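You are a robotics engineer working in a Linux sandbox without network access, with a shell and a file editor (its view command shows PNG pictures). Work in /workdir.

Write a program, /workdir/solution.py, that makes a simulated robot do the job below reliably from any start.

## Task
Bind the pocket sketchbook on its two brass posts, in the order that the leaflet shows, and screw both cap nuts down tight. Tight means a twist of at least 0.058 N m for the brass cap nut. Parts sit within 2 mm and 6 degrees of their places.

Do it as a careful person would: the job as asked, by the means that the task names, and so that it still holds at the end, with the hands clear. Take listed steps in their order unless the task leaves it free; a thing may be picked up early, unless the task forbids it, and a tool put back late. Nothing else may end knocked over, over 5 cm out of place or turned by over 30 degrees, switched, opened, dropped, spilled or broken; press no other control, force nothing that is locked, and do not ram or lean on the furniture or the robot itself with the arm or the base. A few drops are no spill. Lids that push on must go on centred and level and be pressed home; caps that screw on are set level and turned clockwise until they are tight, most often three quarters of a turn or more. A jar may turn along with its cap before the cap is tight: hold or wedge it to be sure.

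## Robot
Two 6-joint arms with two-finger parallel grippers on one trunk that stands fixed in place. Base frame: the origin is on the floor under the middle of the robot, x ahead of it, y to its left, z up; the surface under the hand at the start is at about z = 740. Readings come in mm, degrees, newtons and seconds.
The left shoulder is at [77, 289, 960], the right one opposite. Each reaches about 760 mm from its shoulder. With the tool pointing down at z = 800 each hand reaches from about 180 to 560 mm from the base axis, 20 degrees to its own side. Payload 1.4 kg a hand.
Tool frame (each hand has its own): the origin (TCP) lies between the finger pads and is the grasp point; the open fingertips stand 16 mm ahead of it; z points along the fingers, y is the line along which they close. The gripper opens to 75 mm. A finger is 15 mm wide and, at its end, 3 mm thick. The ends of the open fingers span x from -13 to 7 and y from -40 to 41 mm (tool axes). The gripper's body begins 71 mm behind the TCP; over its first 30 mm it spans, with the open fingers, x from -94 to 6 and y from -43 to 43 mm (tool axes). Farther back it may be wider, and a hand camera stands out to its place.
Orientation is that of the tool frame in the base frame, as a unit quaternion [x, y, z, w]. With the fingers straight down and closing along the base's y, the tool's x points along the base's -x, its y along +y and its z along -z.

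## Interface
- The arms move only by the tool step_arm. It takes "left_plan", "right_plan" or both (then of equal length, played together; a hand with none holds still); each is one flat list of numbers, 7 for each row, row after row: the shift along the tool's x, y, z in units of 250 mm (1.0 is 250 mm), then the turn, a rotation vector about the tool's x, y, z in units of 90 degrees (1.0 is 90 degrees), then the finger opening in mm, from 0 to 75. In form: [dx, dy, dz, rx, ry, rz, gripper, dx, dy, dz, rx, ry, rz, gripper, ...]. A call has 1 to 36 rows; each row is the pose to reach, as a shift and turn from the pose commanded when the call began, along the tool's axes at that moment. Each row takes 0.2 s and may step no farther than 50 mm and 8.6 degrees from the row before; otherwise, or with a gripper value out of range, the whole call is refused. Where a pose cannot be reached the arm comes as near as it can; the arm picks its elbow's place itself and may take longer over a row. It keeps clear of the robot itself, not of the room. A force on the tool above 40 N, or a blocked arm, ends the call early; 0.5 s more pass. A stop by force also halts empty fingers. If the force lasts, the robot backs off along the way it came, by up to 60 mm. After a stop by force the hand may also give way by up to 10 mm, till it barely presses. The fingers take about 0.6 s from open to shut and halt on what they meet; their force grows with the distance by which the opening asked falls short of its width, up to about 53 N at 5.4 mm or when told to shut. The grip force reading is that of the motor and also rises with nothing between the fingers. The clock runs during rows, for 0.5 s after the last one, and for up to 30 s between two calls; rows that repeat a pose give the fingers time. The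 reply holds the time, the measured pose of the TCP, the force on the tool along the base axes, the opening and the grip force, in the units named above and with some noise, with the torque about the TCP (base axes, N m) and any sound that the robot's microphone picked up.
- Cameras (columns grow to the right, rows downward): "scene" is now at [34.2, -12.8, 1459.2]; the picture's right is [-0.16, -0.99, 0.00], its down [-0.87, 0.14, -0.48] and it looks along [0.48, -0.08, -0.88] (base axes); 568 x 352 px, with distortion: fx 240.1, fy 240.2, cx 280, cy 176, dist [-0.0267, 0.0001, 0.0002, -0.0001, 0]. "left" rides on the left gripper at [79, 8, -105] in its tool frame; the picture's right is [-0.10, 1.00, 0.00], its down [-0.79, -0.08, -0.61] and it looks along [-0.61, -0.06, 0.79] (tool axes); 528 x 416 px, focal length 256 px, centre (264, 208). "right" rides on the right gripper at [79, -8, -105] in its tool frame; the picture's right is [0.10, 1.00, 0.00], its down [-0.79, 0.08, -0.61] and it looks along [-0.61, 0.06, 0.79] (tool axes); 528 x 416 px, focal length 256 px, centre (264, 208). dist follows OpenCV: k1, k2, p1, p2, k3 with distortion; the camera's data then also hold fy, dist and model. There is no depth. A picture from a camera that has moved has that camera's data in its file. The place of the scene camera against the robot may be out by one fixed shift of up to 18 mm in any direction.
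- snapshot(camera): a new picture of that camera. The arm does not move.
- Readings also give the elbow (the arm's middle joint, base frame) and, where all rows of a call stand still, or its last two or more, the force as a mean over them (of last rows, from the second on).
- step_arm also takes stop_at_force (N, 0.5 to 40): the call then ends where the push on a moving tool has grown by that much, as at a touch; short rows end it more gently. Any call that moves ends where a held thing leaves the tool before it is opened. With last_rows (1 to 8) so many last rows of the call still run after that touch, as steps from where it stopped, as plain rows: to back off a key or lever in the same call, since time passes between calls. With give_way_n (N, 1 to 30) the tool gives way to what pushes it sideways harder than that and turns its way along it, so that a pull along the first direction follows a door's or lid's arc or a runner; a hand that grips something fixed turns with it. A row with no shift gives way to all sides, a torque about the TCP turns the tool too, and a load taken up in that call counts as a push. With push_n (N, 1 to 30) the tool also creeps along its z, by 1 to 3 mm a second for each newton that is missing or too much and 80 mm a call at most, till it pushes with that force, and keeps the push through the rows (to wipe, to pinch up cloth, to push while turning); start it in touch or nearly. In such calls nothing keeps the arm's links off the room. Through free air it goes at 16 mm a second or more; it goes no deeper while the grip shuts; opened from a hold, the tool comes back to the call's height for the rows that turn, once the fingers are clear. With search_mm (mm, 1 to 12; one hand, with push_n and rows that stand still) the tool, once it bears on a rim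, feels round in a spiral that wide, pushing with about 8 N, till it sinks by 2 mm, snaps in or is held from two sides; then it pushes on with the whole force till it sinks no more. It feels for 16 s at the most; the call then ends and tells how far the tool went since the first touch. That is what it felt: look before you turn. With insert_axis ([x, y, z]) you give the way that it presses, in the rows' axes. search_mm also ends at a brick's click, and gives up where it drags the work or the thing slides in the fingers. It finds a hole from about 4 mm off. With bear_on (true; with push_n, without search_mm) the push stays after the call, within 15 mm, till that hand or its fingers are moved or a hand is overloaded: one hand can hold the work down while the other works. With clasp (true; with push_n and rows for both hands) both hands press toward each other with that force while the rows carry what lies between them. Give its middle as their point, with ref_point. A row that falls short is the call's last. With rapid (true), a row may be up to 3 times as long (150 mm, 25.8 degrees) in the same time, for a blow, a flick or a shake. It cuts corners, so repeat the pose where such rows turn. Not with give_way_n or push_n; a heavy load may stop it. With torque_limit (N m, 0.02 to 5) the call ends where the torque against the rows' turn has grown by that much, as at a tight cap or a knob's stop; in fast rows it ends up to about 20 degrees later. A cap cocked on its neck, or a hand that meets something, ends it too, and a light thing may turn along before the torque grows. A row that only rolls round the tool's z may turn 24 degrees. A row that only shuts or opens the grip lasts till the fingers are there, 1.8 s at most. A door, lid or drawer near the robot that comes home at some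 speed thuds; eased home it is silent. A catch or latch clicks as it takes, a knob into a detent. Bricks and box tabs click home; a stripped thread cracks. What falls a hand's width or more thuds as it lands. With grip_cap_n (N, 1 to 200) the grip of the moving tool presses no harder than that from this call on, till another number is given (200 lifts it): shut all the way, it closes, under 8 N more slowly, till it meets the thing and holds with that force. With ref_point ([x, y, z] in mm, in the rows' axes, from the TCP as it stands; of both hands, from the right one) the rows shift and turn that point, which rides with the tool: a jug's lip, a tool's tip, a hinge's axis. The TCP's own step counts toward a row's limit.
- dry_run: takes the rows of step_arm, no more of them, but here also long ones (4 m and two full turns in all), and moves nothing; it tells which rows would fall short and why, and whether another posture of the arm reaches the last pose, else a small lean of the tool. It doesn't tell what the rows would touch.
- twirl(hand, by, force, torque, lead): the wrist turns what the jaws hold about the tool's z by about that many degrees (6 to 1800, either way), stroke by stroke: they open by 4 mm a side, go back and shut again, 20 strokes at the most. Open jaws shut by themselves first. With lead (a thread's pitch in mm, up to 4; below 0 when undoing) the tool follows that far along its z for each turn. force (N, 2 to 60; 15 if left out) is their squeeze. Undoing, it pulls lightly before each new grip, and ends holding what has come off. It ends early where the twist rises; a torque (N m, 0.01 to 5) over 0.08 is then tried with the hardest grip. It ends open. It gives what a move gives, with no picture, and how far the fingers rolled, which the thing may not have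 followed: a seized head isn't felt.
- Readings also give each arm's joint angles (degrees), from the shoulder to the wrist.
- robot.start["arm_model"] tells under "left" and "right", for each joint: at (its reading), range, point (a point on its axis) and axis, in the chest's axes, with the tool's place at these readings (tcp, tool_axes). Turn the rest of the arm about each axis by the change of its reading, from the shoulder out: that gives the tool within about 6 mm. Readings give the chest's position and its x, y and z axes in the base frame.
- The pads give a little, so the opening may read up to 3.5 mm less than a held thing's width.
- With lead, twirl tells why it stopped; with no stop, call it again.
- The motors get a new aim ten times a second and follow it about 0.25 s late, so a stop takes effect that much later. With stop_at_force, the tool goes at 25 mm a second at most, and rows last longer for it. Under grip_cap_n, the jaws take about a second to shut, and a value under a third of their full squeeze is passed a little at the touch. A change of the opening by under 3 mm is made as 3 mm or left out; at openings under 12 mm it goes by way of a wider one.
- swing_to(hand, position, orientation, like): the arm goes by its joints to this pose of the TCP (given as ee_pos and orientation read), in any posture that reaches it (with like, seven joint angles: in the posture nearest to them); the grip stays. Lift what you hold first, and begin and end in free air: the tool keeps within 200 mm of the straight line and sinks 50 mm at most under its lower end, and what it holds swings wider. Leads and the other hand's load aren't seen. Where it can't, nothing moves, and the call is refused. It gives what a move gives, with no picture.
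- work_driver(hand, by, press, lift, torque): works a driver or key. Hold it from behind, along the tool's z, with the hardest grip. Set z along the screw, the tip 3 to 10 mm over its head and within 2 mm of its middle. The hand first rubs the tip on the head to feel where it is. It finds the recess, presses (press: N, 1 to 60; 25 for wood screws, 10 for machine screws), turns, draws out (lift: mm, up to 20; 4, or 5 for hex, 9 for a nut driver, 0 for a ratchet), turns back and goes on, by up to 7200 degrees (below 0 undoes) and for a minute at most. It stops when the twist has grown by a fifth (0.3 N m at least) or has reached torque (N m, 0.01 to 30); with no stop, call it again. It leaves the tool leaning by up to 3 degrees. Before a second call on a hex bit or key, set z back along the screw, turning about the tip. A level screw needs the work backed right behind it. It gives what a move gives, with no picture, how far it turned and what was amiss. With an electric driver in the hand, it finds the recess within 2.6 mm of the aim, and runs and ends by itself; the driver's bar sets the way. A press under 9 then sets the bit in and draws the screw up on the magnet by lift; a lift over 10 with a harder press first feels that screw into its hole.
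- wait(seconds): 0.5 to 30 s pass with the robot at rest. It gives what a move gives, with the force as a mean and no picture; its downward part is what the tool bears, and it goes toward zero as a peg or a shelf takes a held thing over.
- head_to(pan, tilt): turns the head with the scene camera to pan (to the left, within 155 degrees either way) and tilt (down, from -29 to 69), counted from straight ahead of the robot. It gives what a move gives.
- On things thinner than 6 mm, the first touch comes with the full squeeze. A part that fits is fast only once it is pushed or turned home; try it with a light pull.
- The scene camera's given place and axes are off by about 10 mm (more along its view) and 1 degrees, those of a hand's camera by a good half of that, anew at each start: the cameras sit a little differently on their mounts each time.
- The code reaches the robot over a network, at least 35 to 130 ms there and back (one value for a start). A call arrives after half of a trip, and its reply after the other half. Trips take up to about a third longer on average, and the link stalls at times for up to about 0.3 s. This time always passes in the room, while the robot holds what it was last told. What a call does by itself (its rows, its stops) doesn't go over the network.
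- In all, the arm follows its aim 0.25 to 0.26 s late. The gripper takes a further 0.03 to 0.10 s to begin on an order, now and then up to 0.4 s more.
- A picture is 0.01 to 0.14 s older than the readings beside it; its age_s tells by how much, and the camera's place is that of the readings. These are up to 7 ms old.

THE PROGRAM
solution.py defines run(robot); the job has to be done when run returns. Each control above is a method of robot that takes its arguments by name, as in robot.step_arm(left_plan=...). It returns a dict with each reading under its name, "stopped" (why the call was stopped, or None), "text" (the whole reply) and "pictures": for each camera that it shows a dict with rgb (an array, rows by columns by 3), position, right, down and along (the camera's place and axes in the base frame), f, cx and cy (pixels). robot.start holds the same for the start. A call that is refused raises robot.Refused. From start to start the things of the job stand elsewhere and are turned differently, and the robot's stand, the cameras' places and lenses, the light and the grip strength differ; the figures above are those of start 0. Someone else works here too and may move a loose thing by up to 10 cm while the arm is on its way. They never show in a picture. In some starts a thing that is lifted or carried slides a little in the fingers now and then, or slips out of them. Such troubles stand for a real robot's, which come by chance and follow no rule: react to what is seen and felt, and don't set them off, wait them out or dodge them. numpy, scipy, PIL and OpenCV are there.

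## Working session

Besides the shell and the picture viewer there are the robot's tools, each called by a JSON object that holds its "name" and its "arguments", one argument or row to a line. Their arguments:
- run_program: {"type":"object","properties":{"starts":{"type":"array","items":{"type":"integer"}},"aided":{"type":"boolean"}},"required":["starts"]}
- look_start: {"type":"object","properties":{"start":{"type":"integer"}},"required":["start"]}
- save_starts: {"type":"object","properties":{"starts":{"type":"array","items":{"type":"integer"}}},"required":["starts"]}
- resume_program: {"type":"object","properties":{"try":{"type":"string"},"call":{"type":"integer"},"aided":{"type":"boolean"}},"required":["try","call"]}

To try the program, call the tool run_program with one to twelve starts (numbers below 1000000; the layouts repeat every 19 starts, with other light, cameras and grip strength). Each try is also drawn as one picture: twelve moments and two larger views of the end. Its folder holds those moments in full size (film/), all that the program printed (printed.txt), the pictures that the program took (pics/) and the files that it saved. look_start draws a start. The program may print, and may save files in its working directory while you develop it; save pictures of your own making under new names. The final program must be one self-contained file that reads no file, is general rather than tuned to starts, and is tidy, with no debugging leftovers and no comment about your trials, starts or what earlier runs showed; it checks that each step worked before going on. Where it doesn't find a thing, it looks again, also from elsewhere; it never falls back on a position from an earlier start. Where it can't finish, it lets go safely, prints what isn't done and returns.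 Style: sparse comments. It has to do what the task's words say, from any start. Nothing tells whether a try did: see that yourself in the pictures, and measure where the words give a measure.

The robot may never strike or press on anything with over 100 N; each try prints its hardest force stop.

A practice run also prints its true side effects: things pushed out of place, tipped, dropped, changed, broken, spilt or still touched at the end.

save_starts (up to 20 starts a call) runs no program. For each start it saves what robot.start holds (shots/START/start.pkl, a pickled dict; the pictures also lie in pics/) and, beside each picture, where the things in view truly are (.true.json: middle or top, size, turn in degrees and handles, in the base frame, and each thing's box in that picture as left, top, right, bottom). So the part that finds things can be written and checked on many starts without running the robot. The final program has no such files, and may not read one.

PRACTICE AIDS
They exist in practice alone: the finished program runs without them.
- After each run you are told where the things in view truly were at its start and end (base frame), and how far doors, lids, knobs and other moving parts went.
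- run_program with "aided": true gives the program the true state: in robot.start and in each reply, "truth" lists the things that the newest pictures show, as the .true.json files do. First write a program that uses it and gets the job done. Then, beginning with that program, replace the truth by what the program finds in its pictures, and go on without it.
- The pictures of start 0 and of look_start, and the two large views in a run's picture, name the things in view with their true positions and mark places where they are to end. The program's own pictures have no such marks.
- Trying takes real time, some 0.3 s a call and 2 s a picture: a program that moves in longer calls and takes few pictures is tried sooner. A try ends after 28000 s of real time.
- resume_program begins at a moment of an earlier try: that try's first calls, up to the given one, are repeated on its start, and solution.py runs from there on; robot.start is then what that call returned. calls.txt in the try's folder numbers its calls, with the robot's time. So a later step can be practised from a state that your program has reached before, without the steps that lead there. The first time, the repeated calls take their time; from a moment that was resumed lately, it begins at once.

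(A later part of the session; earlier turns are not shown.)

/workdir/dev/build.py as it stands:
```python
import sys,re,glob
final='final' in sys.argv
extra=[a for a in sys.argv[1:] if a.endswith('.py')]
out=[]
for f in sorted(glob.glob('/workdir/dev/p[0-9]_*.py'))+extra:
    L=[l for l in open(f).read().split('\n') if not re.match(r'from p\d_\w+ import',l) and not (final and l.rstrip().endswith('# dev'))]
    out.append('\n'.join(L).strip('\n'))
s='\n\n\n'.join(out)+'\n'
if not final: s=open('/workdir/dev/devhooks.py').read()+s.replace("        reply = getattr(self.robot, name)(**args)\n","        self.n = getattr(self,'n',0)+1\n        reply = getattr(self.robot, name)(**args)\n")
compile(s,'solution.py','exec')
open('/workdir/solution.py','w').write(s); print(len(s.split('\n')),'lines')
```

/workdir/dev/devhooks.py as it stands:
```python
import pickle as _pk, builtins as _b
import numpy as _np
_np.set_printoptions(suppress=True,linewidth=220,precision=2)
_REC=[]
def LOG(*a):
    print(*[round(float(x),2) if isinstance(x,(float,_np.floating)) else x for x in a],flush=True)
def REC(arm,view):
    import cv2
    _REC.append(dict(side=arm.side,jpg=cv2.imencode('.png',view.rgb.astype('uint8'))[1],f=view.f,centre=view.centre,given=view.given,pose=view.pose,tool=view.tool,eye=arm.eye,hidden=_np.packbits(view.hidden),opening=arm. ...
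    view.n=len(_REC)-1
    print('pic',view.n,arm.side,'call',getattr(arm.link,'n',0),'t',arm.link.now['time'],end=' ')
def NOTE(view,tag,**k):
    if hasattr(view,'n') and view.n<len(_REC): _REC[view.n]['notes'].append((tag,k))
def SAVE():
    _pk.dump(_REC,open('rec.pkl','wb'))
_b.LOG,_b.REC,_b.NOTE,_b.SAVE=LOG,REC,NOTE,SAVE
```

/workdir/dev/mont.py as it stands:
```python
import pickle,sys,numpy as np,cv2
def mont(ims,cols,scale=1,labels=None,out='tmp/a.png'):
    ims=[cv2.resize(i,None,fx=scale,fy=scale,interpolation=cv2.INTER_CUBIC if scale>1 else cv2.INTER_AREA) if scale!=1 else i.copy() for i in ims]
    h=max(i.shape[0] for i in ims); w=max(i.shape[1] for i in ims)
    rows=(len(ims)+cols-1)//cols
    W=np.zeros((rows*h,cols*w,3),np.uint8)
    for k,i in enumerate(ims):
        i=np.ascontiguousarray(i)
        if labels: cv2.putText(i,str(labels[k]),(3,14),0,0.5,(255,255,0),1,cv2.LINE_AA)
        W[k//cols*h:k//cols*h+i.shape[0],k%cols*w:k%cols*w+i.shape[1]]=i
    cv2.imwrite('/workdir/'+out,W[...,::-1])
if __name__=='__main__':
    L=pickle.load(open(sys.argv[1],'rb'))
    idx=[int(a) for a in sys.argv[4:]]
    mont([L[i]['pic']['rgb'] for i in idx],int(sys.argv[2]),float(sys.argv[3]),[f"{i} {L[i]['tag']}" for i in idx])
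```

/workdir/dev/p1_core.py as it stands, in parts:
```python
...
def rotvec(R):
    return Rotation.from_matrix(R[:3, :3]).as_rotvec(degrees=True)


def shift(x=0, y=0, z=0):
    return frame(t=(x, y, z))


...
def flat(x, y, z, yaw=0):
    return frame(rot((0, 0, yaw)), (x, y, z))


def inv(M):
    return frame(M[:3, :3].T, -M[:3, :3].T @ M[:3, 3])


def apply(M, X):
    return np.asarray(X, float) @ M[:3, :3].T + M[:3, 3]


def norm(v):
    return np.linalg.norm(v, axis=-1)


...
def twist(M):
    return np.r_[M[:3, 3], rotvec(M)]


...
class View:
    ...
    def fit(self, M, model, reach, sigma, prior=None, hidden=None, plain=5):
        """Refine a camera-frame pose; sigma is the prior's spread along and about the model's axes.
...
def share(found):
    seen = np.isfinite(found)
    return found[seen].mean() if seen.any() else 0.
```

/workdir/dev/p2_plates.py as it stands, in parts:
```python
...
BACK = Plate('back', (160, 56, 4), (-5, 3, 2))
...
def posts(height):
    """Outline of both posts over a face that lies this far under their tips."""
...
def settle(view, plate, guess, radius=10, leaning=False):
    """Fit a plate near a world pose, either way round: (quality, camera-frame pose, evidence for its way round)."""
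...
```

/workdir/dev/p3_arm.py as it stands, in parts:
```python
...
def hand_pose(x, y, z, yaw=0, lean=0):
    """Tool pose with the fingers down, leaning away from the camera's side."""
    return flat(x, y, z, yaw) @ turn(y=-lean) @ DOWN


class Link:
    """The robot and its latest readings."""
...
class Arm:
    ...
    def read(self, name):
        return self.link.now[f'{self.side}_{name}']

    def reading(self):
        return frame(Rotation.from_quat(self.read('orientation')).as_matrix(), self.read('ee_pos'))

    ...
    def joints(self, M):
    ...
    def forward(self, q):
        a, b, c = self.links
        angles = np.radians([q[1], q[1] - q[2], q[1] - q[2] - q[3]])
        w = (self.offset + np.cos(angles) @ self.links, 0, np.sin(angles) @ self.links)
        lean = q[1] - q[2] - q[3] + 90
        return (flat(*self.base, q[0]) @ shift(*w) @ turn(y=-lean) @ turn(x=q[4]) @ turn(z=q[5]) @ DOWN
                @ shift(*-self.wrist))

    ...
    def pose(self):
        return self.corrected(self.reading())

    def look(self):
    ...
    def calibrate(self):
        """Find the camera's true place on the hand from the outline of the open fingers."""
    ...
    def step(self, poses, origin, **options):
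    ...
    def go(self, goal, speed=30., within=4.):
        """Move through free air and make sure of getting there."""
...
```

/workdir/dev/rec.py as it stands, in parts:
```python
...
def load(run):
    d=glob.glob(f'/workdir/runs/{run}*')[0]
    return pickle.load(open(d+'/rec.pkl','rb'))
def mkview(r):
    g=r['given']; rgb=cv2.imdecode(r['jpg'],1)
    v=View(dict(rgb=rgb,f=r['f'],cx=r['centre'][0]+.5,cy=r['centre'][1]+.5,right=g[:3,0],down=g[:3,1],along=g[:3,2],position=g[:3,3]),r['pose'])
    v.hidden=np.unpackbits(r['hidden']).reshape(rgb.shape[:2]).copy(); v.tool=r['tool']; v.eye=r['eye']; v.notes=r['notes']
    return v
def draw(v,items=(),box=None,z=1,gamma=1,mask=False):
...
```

```bash
cd /workdir; cat > dev/fake.py <<'E'
from rec import *
class Fake:
    def __init__(s,n=2): s.start=pickle.load(open(f'/workdir/shots/{n}/start.pkl','rb'))
def arms(n=2):
    l=Link(Fake(n)); return Arm(l,'left'),Arm(l,'right')
E
python3 - <<'E'
import sys; sys.path.insert(0,'dev')
from fake import *
a=arms()[1]
L=pickle.load(open('runs/009_start2/fric.pkl','rb'))
for tag,qc,qr,t in L:
    C,R=a.forward(qc),a.forward(qr)
    print(tag,np.round(t,1),(C-R)[:3,3],rotvec(C@inv(R)), 'wrist',apply(C,a.wrist)-apply(R,a.wrist))
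print(Fake().start['right_orientation'])
E
```

```text
zero 4.7 [ 0.48 -0.35  2.65] [ 0.25 -0.14  0.07] wrist [ 0.07 -1.09  2.68]
big 6.0 [-3.61  0.67  0.75] [-0.13  0.39  0.49] wrist [-2.46  1.2   0.64]
wait 7.0 [-3.51  0.77  0.75] [-0.13  0.39  0.49] wrist [-2.36  1.3   0.64]
wait 9.1 [-3.41  0.77  0.75] [-0.13  0.39  0.49] wrist [-2.26  1.3   0.64]
wait 12.5 [-3.31  0.77  0.75] [-0.11  0.27  0.5 ] wrist [-2.53  1.24  0.67]
zero 13.4 [ 2.78 -1.35 -3.05] [-0.24 -0.18 -0.68] wrist [ 2.24 -0.71 -3.03]
big 14.8 [ 2.68 -1.02 -3.25] [-0.2  -0.17 -0.62] wrist [ 2.16 -0.42 -3.25]
wait 15.8 [ 2.58 -1.02 -3.25] [-0.2  -0.17 -0.62] wrist [ 2.06 -0.42 -3.25]
wait 17.9 [ 2.48 -1.02 -3.25] [-0.21 -0.06 -0.62] wrist [ 2.3  -0.39 -3.25]
wait 21.2 [ 2.38 -1.02 -3.35] [-0.21 -0.06 -0.62] wrist [ 2.2  -0.39 -3.35]
stair 22.2 [-2.68  0.07 -0.48] [0.14 0.42 0.23] wrist [-1.42 -0.33 -0.5 ]
stair 23.1 [-1.71  0.09  0.08] [0.34 0.14 0.22] wrist [-1.29 -0.9   0.08]
stair 24.1 [-1.73  1.11 -0.95] [-0.07 -0.09  0.37] wrist [-2.01  1.35 -0.94]
stair 25.0 [-1.66 -0.39  0.81] [0.2  0.21 0.26] wrist [-1.03 -0.96  0.79]
stair 26.0 [-0.89  1.19  0.88] [ 0.42 -0.17  0.24] wrist [-1.42 -0.03  0.92]
stair 26.9 [-2.02 -0.05  0.05] [0.06 0.18 0.4 ] wrist [-1.48 -0.17  0.03]
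stair 27.9 [-1.44  0.01  0.02] [0.23 0.36 0.17] wrist [-0.36 -0.67 -0.03]
stair 28.9 [-1.77  0.14  0.19] [-0.06  0.14  0.44] wrist [-1.36  0.4   0.17]
stair 29.8 [-2.09 -0.24 -0.43] [-0.03  0.43  0.3 ] wrist [-0.81 -0.1  -0.51]
stair 30.7 [-2.41  0.27 -0.15] [0.04 0.25 0.38] wrist [-1.67  0.22 -0.2 ]
stair 31.7 [-1.83  0.45 -0.07] [0.25 0.1  0.14] wrist [-1.55 -0.28 -0.08]
stair 32.6 [-1.83  0.45 -0.07] [0.25 0.1  0.14] wrist [-1.55 -0.28 -0.08]
stair 33.6 [-0.61  1.27 -0.25] [ 0.14 -0.19 -0.08] wrist [-1.19  0.82 -0.21]
stair 34.6 [ 0.91  0.16 -1.13] [ 0.12 -0.24 -0.28] wrist [ 0.2  -0.24 -1.08]
stair 35.6 [ 1.03 -0.46 -1.61] [-0.16 -0.09 -0.61] wrist [ 0.78 -0.1  -1.59]
stair 36.5 [ 2.46 -0.49 -2.18] [-0.1  -0.12 -0.47] wrist [ 2.09 -0.25 -2.16]
stair 37.5 [ 1.48 -0.35 -2.75] [-0.15 -0.07 -0.54] wrist [ 1.28  0.04 -2.74]
stair 38.4 [ 1.31 -0.71 -2.62] [-0.12  0.01 -0.39] wrist [ 1.33 -0.41 -2.62]
stair 39.4 [ 1.84 -0.59 -3.19] [-0.13 -0.15 -0.6 ] wrist [ 1.39 -0.28 -3.17]
stair 40.3 [ 1.77 -0.89 -2.95] [-0.21 -0.09 -0.46] wrist [ 1.5  -0.32 -2.95]
stair 41.3 [ 1.79 -1.01 -3.12] [-0.24 -0.14 -0.56] wrist [ 1.39 -0.33 -3.11]
stair 42.2 [ 2.32 -1.03 -2.88] [-0.19 -0.07 -0.51] wrist [ 2.11 -0.5  -2.87]
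stair 43.2 [ 2.22 -1.03 -2.88] [-0.2  -0.07 -0.4 ] wrist [ 2.01 -0.45 -2.87]
stair 44.1 [-0.11 -0.81 -2.52] [-0.33  0.2  -0.1 ] wrist [ 0.49  0.18 -2.53]
stair 45.0 [-0.93 -0.09 -1.05] [-0.27  0.    0.  ] wrist [-0.92  0.71 -1.06]
stair 46.0 [-1.46  0.01 -0.09] [-0.13  0.06  0.22] wrist [-1.28  0.41 -0.1 ]
stair 47.0 [-1.09  0.59 -0.32] [-0.08  0.12  0.19] wrist [-0.72  0.85 -0.34]
stair 47.9 [-2.52 -0.15 -0.25] [-0.07  0.28  0.39] wrist [-1.68  0.1  -0.29]
stair 48.9 [-3.14  0.81 -0.18] [0.01 0.11 0.37] wrist [-2.83  0.82 -0.19]
stair 49.8 [-1.77  1.34  0.19] [-0.01  0.03  0.1 ] wrist [-1.67  1.39  0.19]
stair 50.8 [-3.29  0.66  0.37] [-0.02  0.3   0.42] wrist [-2.39  0.81  0.32]
stair 51.7 [-1.91  0.67  0.05] [0.06 0.14 0.27] wrist [-1.5   0.52  0.02]
stair 52.8 [-0.83  0.45  0.33] [0.13 0.19 0.13] wrist [-0.26  0.1   0.29]
stair 53.7 [-0.43  0.95  0.13] [0.14 0.08 0.13] wrist [-0.2   0.56  0.11]
stair 54.8 [ 0.09  0.57 -1.45] [ 0.02 -0.1  -0.09] wrist [-0.2   0.5  -1.43]
stair 55.7 [ 1.21 -0.44 -2.03] [ 0.1  -0.01 -0.39] wrist [ 1.19 -0.8  -2.03]
stair 56.7 [ 0.23 -1.76 -2.31] [-0.31  0.24 -0.62] wrist [ 0.95 -0.92 -2.35]
stair 57.6 [ 1.46 -0.39 -2.38] [-0.34 -0.17 -0.36] wrist [ 0.96  0.57 -2.36]
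stair 58.6 [ 1.68 -0.55 -2.45] [-0.28  0.04 -0.57] wrist [ 1.81  0.23 -2.46]
stair 59.5 [ 2.01 -0.41 -2.92] [-0.23 -0.01 -0.4 ] wrist [ 1.99  0.23 -2.92]
stair 60.5 [ 1.24 -0.99 -2.69] [-0.39  0.05 -0.51] wrist [ 1.38  0.13 -2.7 ]
stair 61.4 [ 1.87 -0.99 -2.95] [-0.47  0.11 -0.37] wrist [ 2.2   0.38 -2.96]
stair 62.4 [ 2.79 -0.11 -2.52] [-0.47 -0.16 -0.58] wrist [ 2.31  1.25 -2.5 ]
stair 63.3 [ 1.72 -1.53 -1.88] [-0.3   0.04 -0.65] wrist [ 1.86 -0.67 -1.88]
dith2,8,2 67.5 [-0.27  0.55 -1.29] [-0.01  0.16 -0.17] wrist [ 0.21  0.56 -1.31]
dith2,8,2 69.0 [-0.84  0.72  0.58] [-0.05 -0.04  0.13] wrist [-0.96  0.89  0.59]
dith2,8,2 73.2 [ 0.92  1.04 -0.44] [-0.14 -0.03 -0.33] wrist [ 0.82  1.42 -0.44]
dith2,8,2 77.3 [ 1.03 -0.14 -0.89] [-0.07 -0.06 -0.06] wrist [ 0.86  0.07 -0.88]
dith2,8,2 81.5 [ 1.1   0.99 -0.36] [ 0.06 -0.08 -0.39] wrist [ 0.87  0.76 -0.35]
dith2,8,2 85.6 [ 0.71  1.12 -0.53] [ 0.02 -0.09 -0.26] wrist [ 0.43  1.03 -0.52]
dith1.5,8,2 89.8 [-0.09  0.57 -2.14] [-0.14  0.11 -0.22] wrist [ 0.25  0.95 -2.17]
dith1.5,8,2 93.9 [ 0.79  0.71 -0.92] [ 0.02  0.01 -0.1 ] wrist [ 0.81  0.63 -0.92]
dith1.5,8,2 98.1 [-0.05  0.3  -1.  ] [-0.09 -0.03 -0.3 ] wrist [-0.14  0.53 -1.  ]
dith1.5,8,2 102.2 [0.68 0.75 0.27] [ 0.02 -0.2  -0.27] wrist [0.11 0.65 0.3 ]
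dith1.5,8,2 106.4 [ 0.26  0.33 -0.51] [-0.05 -0.12 -0.22] wrist [-0.09  0.43 -0.49]
dith1.5,8,2 110.5 [ 0.13 -0.61 -2.58] [-0.24  0.02 -0.21] wrist [ 0.19  0.08 -2.58]
dith3,16,1 114.7 [ 2.38  0.29 -0.86] [-0.03 -0.24 -0.5 ] wrist [ 1.7   0.32 -0.83]
dith3,16,1 118.8 [-0.31  0.31 -1.97] [-0.07 -0.01 -0.11] wrist [-0.33  0.51 -1.97]
dith3,16,1 123.0 [ 0.22  0.2  -1.58] [-0.11  0.11 -0.22] wrist [ 0.56  0.48 -1.6 ]
dith3,16,1 127.1 [ 0.08 -0.34 -1.02] [ 0.04  0.04 -0.34] wrist [ 0.18 -0.48 -1.03]
dith3,16,1 131.3 [ 0.01  0.49 -1.98] [-0.1  -0.14 -0.23] wrist [-0.41  0.76 -1.96]
dith3,16,1 135.4 [ 0.11  0.86 -1.68] [-0.15 -0.11 -0.1 ] wrist [-0.23  1.28 -1.67]
dith1.5,16,1 139.6 [-0.36 -0.86 -1.8 ] [-0.01  0.01 -0.18] wrist [-0.34 -0.86 -1.8 ]
dith1.5,16,1 143.8 [ 0.56 -0.19 -1.88] [-0.12  0.1  -0.3 ] wrist [ 0.88  0.11 -1.91]
dith1.5,16,1 147.9 [ 1.22  0.51 -1.05] [ 0.02 -0.17 -0.25] wrist [ 0.71  0.43 -1.04]
dith1.5,16,1 152.1 [ 0.98  0.04 -1.69] [-0.21  0.   -0.19] wrist [ 0.99  0.65 -1.69]
dith1.5,16,1 156.2 [ 0.37  0.38 -1.9 ] [ 0.08 -0.01 -0.17] wrist [ 0.34  0.12 -1.89]
dith1.5,16,1 160.4 [ 1.54  0.31 -0.78] [-0.05 -0.17 -0.13] wrist [ 1.03  0.44 -0.75]
[0.0, 1.0, -0.002, 0.002]
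```

```bash
cd /workdir; cat > dev/x_fric.py <<'E'
def run(robot):
    import pickle
    link=Link(robot); a=Arm(link,'right'); b=Arm(link,'left'); L=[]
    b.go(hand_pose(230,400,930)); a.calibrate()
    a.go(hand_pose(360,5,810,14,12))
    q=a.joints(a.reading())+a.slack
    cur=[a.forward(q)]
    v=a.look(); M=settle(v,BACK,flat(397,15,744,14)@shift(-BACK.mid),30)[1]; W=[v.pose@M]
    def do(tag,qs):
        P=[a.forward(x) for x in qs]
        a.step(P,cur[0]); cur[0]=P[-1]
        v=a.look(); M=inv(v.pose)@W[0]
        for r in (6,3): M,f=v.fit(M,lambda M:np.vstack([BACK.outline,posts(41)(M)]),r,(5,5,5,1,1,1),plain=3)
        W[0]=v.pose@M
        L.append((tag,qs[-1].copy(),a.reading(),inv(a.eye@M),share(f),a.read('joint angles')))
    for j,st in ((1,.15),(3,.15),(4,.2),(2,.15),(0,.15)):
        e=np.eye(6)[j]*st
        for k in list(range(1,8))+list(range(6,-4,-1)):
            do(j,[q+e*k]*2)
        q=q+e*k
    pickle.dump(L,open('fric.pkl','wb'))
E
python3 dev/build.py dev/x_fric.py
```

```text
663 lines
```

{"name": "run_program", "arguments": {
  "starts": [2]
}}

```text
start 2: the program ran to its end; ended at 95 s after 174 calls; force stops 0; side effects: none; picture: runs/010_start2/film.png
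truly, at the start (base frame, mm): sketchbook back middle [397.0, 15.0, 762.0], turned 14.0 degrees; black page block middle [481.0, -365.0, 759.0], turned 0.0 degrees; orange divider middle [481.0, 310.0, 756.0], turned 9.0 degrees; kraft page block middle [462.0, 393.0, 759.0], turned 9.0 degrees; pink divider middle [486.0, -280.0, 756.0], turned 0.0 degrees; white page block middle [484.0, -195.0, 759.0], turned 180.0 degrees; painted cover middle [491.0, 226.0, 757.0], turned 9.0 degrees; brass cap nut middle [370.0, 283.0, 752.0], turned 169.0 degrees; brass cap nut middle [352.0, -369.0, 752.0], turned -145.0 degrees; pages board middle [452.0, -280.0, 747.0], turned -90.0 degrees; cover board middle [448.0, 305.0, 747.0], turned -81.0 degrees
truly, at the end (base frame, mm): sketchbook back middle [397.0, 15.0, 762.0], turned 14.0 degrees; black page block middle [481.0, -365.0, 759.0], turned 0.0 degrees; orange divider middle [481.0, 310.0, 756.0], turned 9.0 degrees; kraft page block middle [462.0, 393.0, 759.0], turned 9.0 degrees; pink divider middle [486.0, -280.0, 756.0], turned 0.0 degrees; white page block middle [484.0, -195.0, 759.0], turned 180.0 degrees; painted cover middle [491.0, 226.0, 757.0], turned 9.0 degrees; brass cap nut middle [370.0, 283.0, 752.0], turned 169.0 degrees; cover board middle [448.0, 305.0, 747.0], turned -81.0 degrees; pages board middle [452.0, -280.0, 747.0], turned -90.0 degrees; binding leaflet middle [743.0, 38.0, 873.0], turned -88.0 degrees
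l 2 t 3.8 calibrate right 0.99 [ 6.19 -4.43 -0.99 -0.01 -0.1   0.05]
pic 1 right call 4 t 7.1 pic 2 right call 6 t 8.2 pic 3 right call 8 t 9.3 pic 4 right call 10 t 10.3 pic 5 right call 12 t 11.3 pic 6 right call 14 t 12.5 pic 7 right call 16 t 13.5 pic 8 right call 18 t 14.6 pic 9 right call 20 t 15.6 pic 10 right call 22 t 16.6 pic 11 right call 24 t 17.6 pic 12 right call 26 t 18.7 pic 13 right call 28 t 19.7 pic 14 right call 30 t 20.7 pic 15 right call 32 t 21.8 pic 16 right call 34 t 22.9 pic 17 right call 36 t 24.0 pic 18 right call 38 t 25.0 pic 19 right call 40 t 26.0 pic 20 right call 42 t 27.1 pic 21 right call 44 t 28.2 pic 22 right call 46 t 29.2 pic 23 right call 48 t 30.2 pic 24 right call 50 t 31.3 pic 25 right call 52 t 32.3 pic 26 right call 54 t 33.3 pic 27 right call 56 t 34.4 pic 28 right call 58 t 35.4 pic 29 right call 60 t 36.4 pic 30 right call 62 t 37.4 pic 31 right call 64 t 38.5 pic 32 right call 66 t 39.5 pic 33 right call 68 t 40.5 pic 34 right call 70 t 41.6 pic 35 right call 72 t 42.6 pic 36 right call 74 t 43.6 pic 37 right call 76 t 44.6 pic 38 right call 78 t 45.7 pic 39 right call 80 t 46.7 pic 40 right call 82 t 47.7 pic 41 right call 84 t 48.8 pic 42 right call 86 t 49.8 pic 43 right call 88 t 50.8 pic 44 right call 90 t 51.9 pic 45 right call 92 t 52.9 pic 46 right call 94 t 53.9 pic 47 right call 96 t 54.9 pic 48 right call 98 t 56.0 pic 49 right call 100 t 57.0 pic 50 right call 102 t 58.0 pic 51 right call 104 t 59.0 pic 52 right call 106 t 60.1 pic 53 right call 108 t 61.1 pic 54 right call 110 t 62.1 pic 55 right call 112 t 63.2 pic 56 right call 114 t 64.2 pic 57 right call 116 t 65.2 pic 58 right call 118 t 66.2 pic 59 right call 120 t 67.3 pic 60 right call 122 t 68.3 pic 61 right call 124 t 69.3 pic 62 right call 126 t 70.4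 pic 63 right call 128 t 71.4 pic 64 right call 130 t 72.4 pic 65 right call 132 t 73.5 pic 66 right call 134 t 74.5 pic 67 right call 136 t 75.5 pic 68 right call 138 t 76.5 pic 69 right call 140 t 77.6 pic 70 right call 142 t 78.6 pic 71 right call 144 t 79.7 pic 72 right call 146 t 80.7 pic 73 right call 148 t 81.7 pic 74 right call 150 t 82.8 pic 75 right call 152 t 83.8 pic 76 right call 154 t 84.8 pic 77 right call 156 t 85.8 pic 78 right call 158 t 86.9 pic 79 right call 160 t 87.9 pic 80 right call 162 t 88.9 pic 81 right call 164 t 90.0 pic 82 right call 166 t 91.0 pic 83 right call 168 t 92.0 pic 84 right call 170 t 93.1 pic 85 right call 172 t 94.1 pic 86 right call 174 t 95.1
```

```bash
cd /workdir; python3 - <<'E'
import sys; sys.path.insert(0,'dev')
from fake import *
a=arms()[1]
L=pickle.load(open('runs/010_start2/fric.pkl','rb'))
for p,n in zip(L,L[1:]):
    dc=twist(inv(a.forward(p[1]))@a.forward(n[1])); dr=twist(inv(p[2])@n[2]); dv=twist(inv(p[3])@n[3])
    print(n[0],'cmd',dc[:3],'read',dr[:3],'vis',dv[:3],'dj',np.delete(np.array(n[5])-p[5],2).round(1))
E
```

```text
1 cmd [-0.56  0.2  -0.98] read [-1.48  0.46  0.02] vis [-1.24  0.28  0.56] dj [ 0.   0.   0.  -0.3  0.2  0. ]
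1 cmd [-0.56  0.2  -0.98] read [ 0.17  0.05 -0.14] vis [ 0.03 -0.02 -0.21] dj [ 0.   0.  -0.1  0.   0.   0. ]
1 cmd [-0.56  0.2  -0.98] read [ 0.15  0.05 -0.24] vis [ 0.09 -0.04 -0.29] dj [0.  0.  0.  0.1 0.  0. ]
1 cmd [-0.56  0.2  -0.98] read [-1.    0.73 -0.8 ] vis [-0.86  0.96 -1.28] dj [ 0.1  0.  -0.3  0.3  0.   0. ]
1 cmd [-0.56  0.2  -0.98] read [-0.33  0.34 -0.13] vis [-0.37  0.19  0.1 ] dj [ 0.1  0.   0.  -0.1  0.1  0.1]
1 cmd [-0.56  0.2  -0.98] read [ 0.48  0.24 -0.41] vis [ 0.41  0.22 -0.78] dj [-0.1 -0.1  0.1  0.  -0.2  0. ]
1 cmd [ 0.56 -0.21  0.98] read [-0.02 -1.29  0.81] vis [ 0.76 -0.2   1.03] dj [-0.1 -0.1  0.3 -0.3  0.  -0.1]
1 cmd [ 0.56 -0.21  0.98] read [ 0.47 -0.1   0.1 ] vis [ 0.25 -0.19 -0.1 ] dj [ 0.   0.1 -0.1  0.1  0.   0. ]
1 cmd [ 0.56 -0.21  0.98] read [-0.26  0.15 -0.04] vis [-0.2   0.1   0.07] dj [ 0.  -0.1  0.1 -0.1  0.   0. ]
1 cmd [ 0.56 -0.21  0.98] read [-0.26  0.02  0.26] vis [-0.23  0.13  0.11] dj [ 0.   0.   0.  -0.1  0.   0. ]
1 cmd [ 0.56 -0.21  0.98] read [1.29 0.09 0.22] vis [ 0.57 -0.68  0.18] dj [0.1 0.1 0.  0.2 0.2 0.1]
1 cmd [ 0.56 -0.21  0.98] read [0.35 0.26 0.44] vis [0.25 0.25 0.66] dj [ 0.1  0.1  0.  -0.1  0.   0. ]
1 cmd [ 0.56 -0.21  0.98] read [ 1.21 -0.67  2.29] vis [ 1.4  -0.16  2.34] dj [ 0.   0.3  0.1 -0.1 -0.1  0. ]
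1 cmd [ 0.56 -0.21  0.98] read [-0.02  0.   -0.1 ] vis [-0.03  0.01 -0.05] dj [0.  0.  0.  0.  0.1 0. ]
1 cmd [ 0.56 -0.21  0.98] read [-0.1   0.17  0.23] vis [-0.16  0.14  0.17] dj [0. 0. 0. 0. 0. 0.]
1 cmd [ 0.56 -0.21  0.98] read [ 1.6  -1.07  2.21] vis [ 1.88 -0.5   2.06] dj [-0.1  0.4  0.   0.2  0.   0. ]
3 cmd [ 0.54 -0.33 -0.1 ] read [0. 0. 0.] vis [ 0.02 -0.    0.02] dj [ 0.   0.  -0.1  0.   0.   0. ]
3 cmd [ 0.54 -0.33 -0.1 ] read [ 0.23 -0.05  0.05] vis [ 0.28 -0.12  0.26] dj [ 0.  -0.1  0.1 -0.1  0.   0. ]
3 cmd [ 0.54 -0.33 -0.1 ] read [ 1.74 -0.37 -0.67] vis [ 1.4  -0.83 -0.41] dj [ 0.1  0.1 -0.2  0.6  0.   0. ]
3 cmd [ 0.54 -0.33 -0.1 ] read [ 0.03  0.22 -0.11] vis [0.02 0.03 0.09] dj [0. 0. 0. 0. 0. 0.]
3 cmd [ 0.54 -0.33 -0.1 ] read [-0.18 -0.68  0.35] vis [ 0.03  0.01 -0.03] dj [-0.1  0.1  0.   0.   0.   0. ]
3 cmd [ 0.54 -0.33 -0.1 ] read [ 1.3  -0.37 -0.77] vis [ 1.35 -0.87 -0.39] dj [ 0.1  0.  -0.2  0.7  0.   0. ]
3 cmd [ 0.54 -0.33 -0.1 ] read [-0.22 -0.58  0.26] vis [-0.    0.08  0.06] dj [-0.1  0.1  0.   0.   0.   0. ]
3 cmd [-0.54  0.33  0.1 ] read [-0.02  0.1   0.  ] vis [-0.08  0.01 -0.14] dj [0. 0. 0. 0. 0. 0.]
3 cmd [-0.54  0.33  0.1 ] read [0. 0. 0.] vis [ 0.01 -0.03  0.05] dj [0. 0. 0. 0. 0. 0.]
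3 cmd [-0.54  0.33  0.1 ] read [-1.4   0.58  0.06] vis [-1.27  0.8   0.13] dj [ 0.   0.1 -0.3  0.   0.   0. ]
3 cmd [-0.54  0.33  0.1 ] read [-0.45  0.57  1.1 ] vis [-0.59  0.46  0.75] dj [ 0.   0.1  0.1 -0.4  0.   0. ]
3 cmd [-0.54  0.33  0.1 ] read [0. 0. 0.] vis [-0.    0.02  0.08] dj [0. 0. 0. 0. 0. 0.]
3 cmd [-0.54  0.33  0.1 ] read [0.23 0.11 1.28] vis [0.18 0.24 1.44] dj [ 0.1  0.   0.3 -0.6  0.   0. ]
3 cmd [-0.54  0.33  0.1 ] read [-2.14  1.16 -0.8 ] vis [-1.96  0.87 -0.77] dj [ 0.   0.  -0.4  0.1  0.   0. ]
3 cmd [-0.54  0.33  0.1 ] read [ 0.18 -0.07  0.27] vis [0.02 0.03 0.  ] dj [0.  0.1 0.  0.  0.  0. ]
3 cmd [-0.54  0.33  0.1 ] read [0.75 0.01 1.58] vis [0.81 0.   1.92] dj [ 0.  -0.1  0.5 -0.6  0.   0. ]
3 cmd [-0.54  0.33  0.1 ] read [-0.12  0.07  0.02] vis [-0.06  0.06 -0.08] dj [0. 0. 0. 0. 0. 0.]
4 cmd [ 0.29  0.5  -0.08] read [ 0.24  0.9  -0.26] vis [0.01 0.33 0.12] dj [ 0.   0.   0.  -0.1 -0.2  0.1]
4 cmd [ 0.29  0.5  -0.08] read [-0.24 -0.48  0.26] vis [-0.01  0.03 -0.05] dj [ 0.   0.   0.   0.   0.  -0.1]
4 cmd [ 0.29  0.5  -0.08] read [-0.12  0.49  0.02] vis [-0.13  0.4   0.18] dj [ 0.   0.   0.1 -0.1 -0.1  0. ]
4 cmd [ 0.29  0.5  -0.08] read [0.23 0.36 0.05] vis [-0.05 -0.   -0.08] dj [0.  0.  0.  0.  0.  0.1]
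4 cmd [ 0.29  0.5  -0.08] read [ 0.61  0.49 -0.54] vis [ 0.87  1.06 -0.34] dj [ 0.   0.  -0.1  0.1 -0.4 -0.1]
4 cmd [ 0.29  0.5  -0.08] read [ 0.31  0.39 -0.06] vis [-0.01  0.09  0.06] dj [0.  0.  0.  0.  0.  0.1]
4 cmd [ 0.29  0.5  -0.08] read [0.56 0.75 0.09] vis [ 0.65  1.02 -0.22] dj [ 0.   0.   0.   0.  -0.5  0. ]
4 cmd [-0.29 -0.5   0.08] read [-0.44  0.76 -0.72] vis [-0.54  0.22 -0.46] dj [ 0.1  0.  -0.1  0.1  0.   0. ]
4 cmd [-0.29 -0.5   0.08] read [-0.96 -0.47  0.39] vis [-0.81 -0.16  0.25] dj [-0.1  0.   0.  -0.2  0.3  0. ]
4 cmd [-0.29 -0.5   0.08] read [-0.1  -0.02  0.02] vis [-0.03 -0.05 -0.04] dj [0. 0. 0. 0. 0. 0.]
4 cmd [-0.29 -0.5   0.08] read [ 0.02 -0.1  -0.01] vis [ 0.03  0.03 -0.03] dj [0. 0. 0. 0. 0. 0.]
4 cmd [-0.29 -0.5   0.08] read [ 0.31 -0.62  1.26] vis [ 0.56 -0.57  1.08] dj [ 0.   0.   0.3 -0.3  0.2  0. ]
4 cmd [-0.29 -0.5   0.08] read [-0.05 -0.12  0.11] vis [-0.   -0.01  0.  ] dj [0. 0. 0. 0. 0. 0.]
4 cmd [-0.29 -0.5   0.08] read [-1.07 -0.81 -1.11] vis [-1.05 -0.96 -1.08] dj [ 0.   0.  -0.3  0.4  0.4  0. ]
4 cmd [-0.29 -0.5   0.08] read [-0.73 -1.21  0.05] vis [-0.14 -0.07  0.47] dj [-0.2  0.   0.1 -0.1  0.1  0. ]
4 cmd [-0.29 -0.5   0.08] read [ 1.3  -0.25  0.85] vis [ 0.34 -1.64  0.43] dj [0.2 0.  0.1 0.  0.4 0. ]
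4 cmd [-0.29 -0.5   0.08] read [-0.76 -0.29  0.06] vis [-0.65 -0.03  0.1 ] dj [ 0.   0.   0.  -0.1  0.1  0. ]
2 cmd [ 0.9  -0.47  0.43] read [-0.03 -0.02  0.31] vis [-0.05  0.12  0.21] dj [ 0.   0.   0.1 -0.1  0.   0. ]
2 cmd [ 0.9  -0.47  0.43] read [ 1.88 -0.74  1.44] vis [ 2.19 -0.83  1.81] dj [ 0.   0.   0.5 -0.4  0.   0. ]
2 cmd [ 0.9  -0.47  0.43] read [ 0.06 -0.82  0.3 ] vis [ 0.24 -0.08  0.08] dj [-0.1  0.   0.1  0.   0.   0. ]
2 cmd [ 0.9  -0.47  0.43] read [ 1.1  -1.05 -0.53] vis [ 1.16 -1.19 -0.75] dj [ 0.1  0.  -0.1  0.6  0.2  0. ]
2 cmd [ 0.9  -0.47  0.43] read [ 0.12  0.34 -0.03] vis [-0.02  0.01  0.05] dj [0. 0. 0. 0. 0. 0.]
2 cmd [ 0.9  -0.47  0.43] read [ 0.53 -0.5   0.41] vis [ 0.7  -0.27  0.57] dj [ 0.   0.   0.1 -0.1  0.   0. ]
2 cmd [ 0.9  -0.47  0.43] read [ 1.27 -1.37  0.88] vis [ 1.27 -0.48  0.9 ] dj [-0.1  0.   0.3 -0.1 -0.1 -0.1]
2 cmd [-0.9   0.47 -0.44] read [ 0.03  0.22 -0.11] vis [ 0.   -0.01  0.01] dj [0. 0. 0. 0. 0. 0.]
2 cmd [-0.9   0.47 -0.44] read [-1.49  0.8  -1.14] vis [-1.58  0.56 -1.46] dj [ 0.   0.  -0.4  0.3  0.   0. ]
2 cmd [-0.9   0.47 -0.44] read [-0.75  0.65 -0.27] vis [-1.   -0.14 -0.21] dj [ 0.1  0.  -0.2  0.   0.2  0. ]
2 cmd [-0.9   0.47 -0.44] read [ 0.09  0.02 -0.02] vis [-0.01 -0.02 -0.02] dj [0. 0. 0. 0. 0. 0.]
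2 cmd [-0.9   0.47 -0.44] read [-0.7   0.95  0.33] vis [-1.02  0.6   0.24] dj [ 0.   0.1  0.  -0.3  0.   0.1]
2 cmd [-0.9   0.47 -0.44] read [-2.89 -0.45 -1.22] vis [-2.02  0.8  -1.57] dj [-0.2  0.  -0.4  0.2  0.  -0.1]
2 cmd [-0.9   0.47 -0.44] read [-0.6   1.97 -1.43] vis [-1.2   0.48 -0.59] dj [ 0.3 -0.1 -0.3  0.1  0.   0.1]
2 cmd [-0.9   0.47 -0.44] read [-0.26 -0.68 -0.04] vis [-0.16  0.04 -0.41] dj [-0.1  0.1 -0.1  0.1  0.  -0.1]
2 cmd [-0.9   0.47 -0.44] read [-1.24  0.65 -0.55] vis [-1.01  0.76 -0.53] dj [-0.1 -0.1 -0.2  0.  -0.1  0. ]
2 cmd [-0.9   0.47 -0.44] read [-0.09  0.51 -0.29] vis [-0.28  0.13 -0.31] dj [0.1 0.  0.  0.  0.  0.1]
0 cmd [ 0.58  0.97 -0.14] read [0.14 0.12 0.28] vis [-0.03  0.05 -0.02] dj [0. 0. 0. 0. 0. 0.]
0 cmd [ 0.58  0.97 -0.14] read [-0.21  1.82 -0.27] vis [-0.53  1.02 -0.03] dj [ 0.3  0.   0.  -0.2  0.2  0. ]
0 cmd [ 0.58  0.97 -0.14] read [-0.09 -0.02  0.02] vis [0.01 0.01 0.02] dj [0. 0. 0. 0. 0. 0.]
0 cmd [ 0.58  0.97 -0.14] read [ 1.15  1.53 -0.17] vis [ 0.77  1.46 -0.22] dj [ 0.2  0.   0.   0.   0.  -0.1]
0 cmd [ 0.58  0.97 -0.14] read [0.84 1.24 0.01] vis [ 0.57  1.27 -0.34] dj [0.2 0.1 0.  0.  0.  0.1]
0 cmd [ 0.58  0.97 -0.14] read [-0.23 -0.05 -0.15] vis [ 0.02 -0.    0.03] dj [ 0.  -0.1  0.   0.   0.   0. ]
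0 cmd [ 0.58  0.97 -0.14] read [ 1.01  1.41 -0.44] vis [ 0.84  1.66 -0.35] dj [ 0.2  0.   0.   0.   0.  -0.1]
0 cmd [-0.58 -0.97  0.14] read [-0.21 -0.37  0.05] vis [ 0.01 -0.03 -0.01] dj [0. 0. 0. 0. 0. 0.]
0 cmd [-0.58 -0.97  0.14] read [-0.49 -0.44  0.11] vis [-0.04  0.01  0.01] dj [-0.1  0.   0.   0.   0.   0. ]
0 cmd [-0.58 -0.97  0.14] read [-0.39 -0.51 -0.01] vis [-0.01 -0.02 -0.06] dj [-0.1  0.   0.   0.   0.   0. ]
0 cmd [-0.58 -0.97  0.14] read [0.02 0.   0.1 ] vis [0.   0.02 0.07] dj [0. 0. 0. 0. 0. 0.]
0 cmd [-0.58 -0.97  0.14] read [-0.46 -0.64  0.01] vis [-0.11 -0.12  0.07] dj [-0.1  0.   0.   0.   0.   0.1]
0 cmd [-0.58 -0.97  0.14] read [-0.58 -1.29  0.14] vis [-0.66 -1.35  0.26] dj [-0.2  0.   0.   0.   0.   0. ]
0 cmd [-0.58 -0.97  0.14] read [-0.71 -1.12  0.27] vis [-0.64 -1.38  0.27] dj [-0.2  0.   0.   0.   0.  -0.1]
0 cmd [-0.58 -0.97  0.14] read [ 0.06 -1.35  0.61] vis [ 0.12 -0.88  0.37] dj [-0.1  0.1  0.   0.   0.   0.1]
0 cmd [-0.58 -0.97  0.14] read [-0.54 -0.54 -0.18] vis [-0.38 -0.68  0.1 ] dj [-0.1 -0.1  0.   0.   0.   0. ]
0 cmd [-0.58 -0.97  0.14] read [-0.52 -0.65  0.23] vis [-0.44 -0.84  0.23] dj [-0.2  0.1  0.   0.   0.   0. ]
```

```bash
cd /workdir; sed -i "s/    print('pic',view.n.*/    _P[0]='p%d c%d'%(view.n,getattr(arm.link,'n',0))/; s/^_REC=\[\]/_REC=[]; _P=['']/; s/    print(\*\[round/    print(_P[0],*[round/" dev/devhooks.py; cat > dev/x_fric.py <<'E'
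def run(robot):
    import pickle
    link=Link(robot); a=Arm(link,'right'); b=Arm(link,'left'); L=[]
    rng=np.random.default_rng(0)
    b.go(hand_pose(230,400,930)); a.calibrate()
    a.go(hand_pose(360,5,810,14,12))
    C=a.forward(a.joints(a.reading())+a.slack)
    cur=[C]
    v=a.look(); M=settle(v,BACK,flat(397,15,744,14)@shift(-BACK.mid),30)[1]; W=[v.pose@M]
    def do(tag,P):
        a.step(P,cur[0]); cur[0]=P[-1]
        v=a.look(); M=inv(v.pose)@W[0]
        for r in (6,3): M,f=v.fit(M,lambda M:np.vstack([BACK.outline,posts(41)(M)]),r,(5,5,5,1,1,1),plain=3)
        W[0]=v.pose@M
        L.append((tag,P[-1].copy(),a.reading(),inv(a.eye@M),share(f),a.read('joint angles')))
    off=np.array([.9,1.2,-1,1.2,.7,.7])
    for tag,ts,pl in (('fast',(1,1,0,0),(6,6)),('mid',(1,1,.6,.25,0,0),(2,4,6,6)),('slow',(1,1,.7,.45,.25,.1,.04,0,0),(1,2,3,4,5,6,6))):
        for k in range(9):
            G=shift(*rng.normal(0,.7,2))@C; q=a.joints(G)
            do(tag,[a.forward(q+t*off) for t in ts])
            do(tag+'P',[shift(z=-z)@G for z in pl])
    pickle.dump(L,open('fric.pkl','wb'))
E
python3 dev/build.py dev/x_fric.py
```

```text
664 lines
```

{"name": "run_program", "arguments": {
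  "starts": [2]
}}

```text
start 2: the program ran to its end; ended at 99 s after 112 calls; force stops 0; side effects: none; picture: runs/011_start2/film.png
truly, at the start (base frame, mm): sketchbook back middle [397.0, 15.0, 762.0], turned 14.0 degrees; black page block middle [481.0, -365.0, 759.0], turned 0.0 degrees; orange divider middle [481.0, 310.0, 756.0], turned 9.0 degrees; kraft page block middle [462.0, 393.0, 759.0], turned 9.0 degrees; pink divider middle [486.0, -280.0, 756.0], turned 0.0 degrees; white page block middle [484.0, -195.0, 759.0], turned 180.0 degrees; painted cover middle [491.0, 226.0, 757.0], turned 9.0 degrees; brass cap nut middle [370.0, 283.0, 752.0], turned 169.0 degrees; brass cap nut middle [352.0, -369.0, 752.0], turned -145.0 degrees; pages board middle [452.0, -280.0, 747.0], turned -90.0 degrees; cover board middle [448.0, 305.0, 747.0], turned -81.0 degrees
truly, at the end (base frame, mm): sketchbook back middle [397.0, 15.0, 762.0], turned 14.0 degrees; black page block middle [481.0, -365.0, 759.0], turned 0.0 degrees; orange divider middle [481.0, 310.0, 756.0], turned 9.0 degrees; kraft page block middle [462.0, 393.0, 759.0], turned 9.0 degrees; pink divider middle [486.0, -280.0, 756.0], turned 0.0 degrees; white page block middle [484.0, -195.0, 759.0], turned 180.0 degrees; painted cover middle [491.0, 226.0, 757.0], turned 9.0 degrees; brass cap nut middle [370.0, 283.0, 752.0], turned 169.0 degrees; cover board middle [448.0, 305.0, 747.0], turned -81.0 degrees; pages board middle [452.0, -280.0, 747.0], turned -90.0 degrees; binding leaflet middle [743.0, 38.0, 873.0], turned -88.0 degrees
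p0 c2 calibrate right 0.99 [ 6.19 -4.43 -0.99 -0.01 -0.1   0.05]
```

```bash
cd /workdir; cat > tmp/an.py <<'E'
import sys; sys.path.insert(0,'dev')
from fake import *
a=arms()[1]
L=pickle.load(open(sys.argv[1],'rb'))
X=apply(inv(L[0][3]),(0,0,41))
B=L[0][1]@inv(L[0][3])
for tag in sorted({l[0] for l in L}):
    E=np.array([apply(B@l[3],X)-apply(l[1],X) for l in L if l[0]==tag]); R=np.array([apply(l[2],X)-apply(l[1],X) for l in L if l[0]==tag])
    print(tag,'vis',E.mean(0),E.std(0),'read',R.std(0))
    if tag[-1]=='P':
        D=E-E0; print('   plunge',D.mean(0),D.std(0),norm(D[:,:2]))
    E0=E
E
python3 tmp/an.py runs/011_start2/fric.pkl
```

```text
fast vis [-1.1   0.23 -1.06] [0.81 0.57 1.29] read [0.79 0.62 1.2 ]
fastP vis [-1.45  0.11 -1.37] [0.62 0.63 0.64] read [0.55 0.76 0.69]
   plunge [-0.35 -0.12 -0.31] [1.06 0.55 1.53] [1.15 1.37 1.32 0.77 1.39 1.03 1.73 1.23 1.  ]
mid vis [-0.77 -0.03 -1.14] [0.56 0.66 0.88] read [0.53 0.61 0.83]
midP vis [-1.17 -0.23 -1.57] [0.26 0.51 0.52] read [0.34 0.51 0.4 ]
   plunge [-0.41 -0.2  -0.42] [0.52 0.44 0.86] [1.19 0.58 0.69 0.25 0.31 0.67 1.33 0.61 1.06]
slow vis [-1.6  -1.01 -2.67] [0.34 0.29 0.49] read [0.32 0.37 0.56]
slowP vis [-1.26 -0.56 -2.32] [0.45 0.37 0.37] read [0.39 0.43 0.35]
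   plunge [0.34 0.45 0.35] [0.6  0.46 0.53] [1.29 0.51 1.16 0.43 0.91 1.59 0.58 0.4  0.83]
```

```bash
cd /workdir; python3 - <<'E'
import sys; sys.path.insert(0,'dev')
from rec import *
R=load('007_start2'); ims=[]
for i,box in ((31,(200,90,350,170)),(33,(190,110,340,190)),(44,(190,110,340,190))):
    v=mkview(R[i]); it=[(k['M'],k['rows'],k.get('found')) for t,k in v.notes if t in('see','held')]
    ims+=[draw(v,[],box,5),draw(v,it,box,5)]
mont(ims,2)
E
```

```text
(no output)
```

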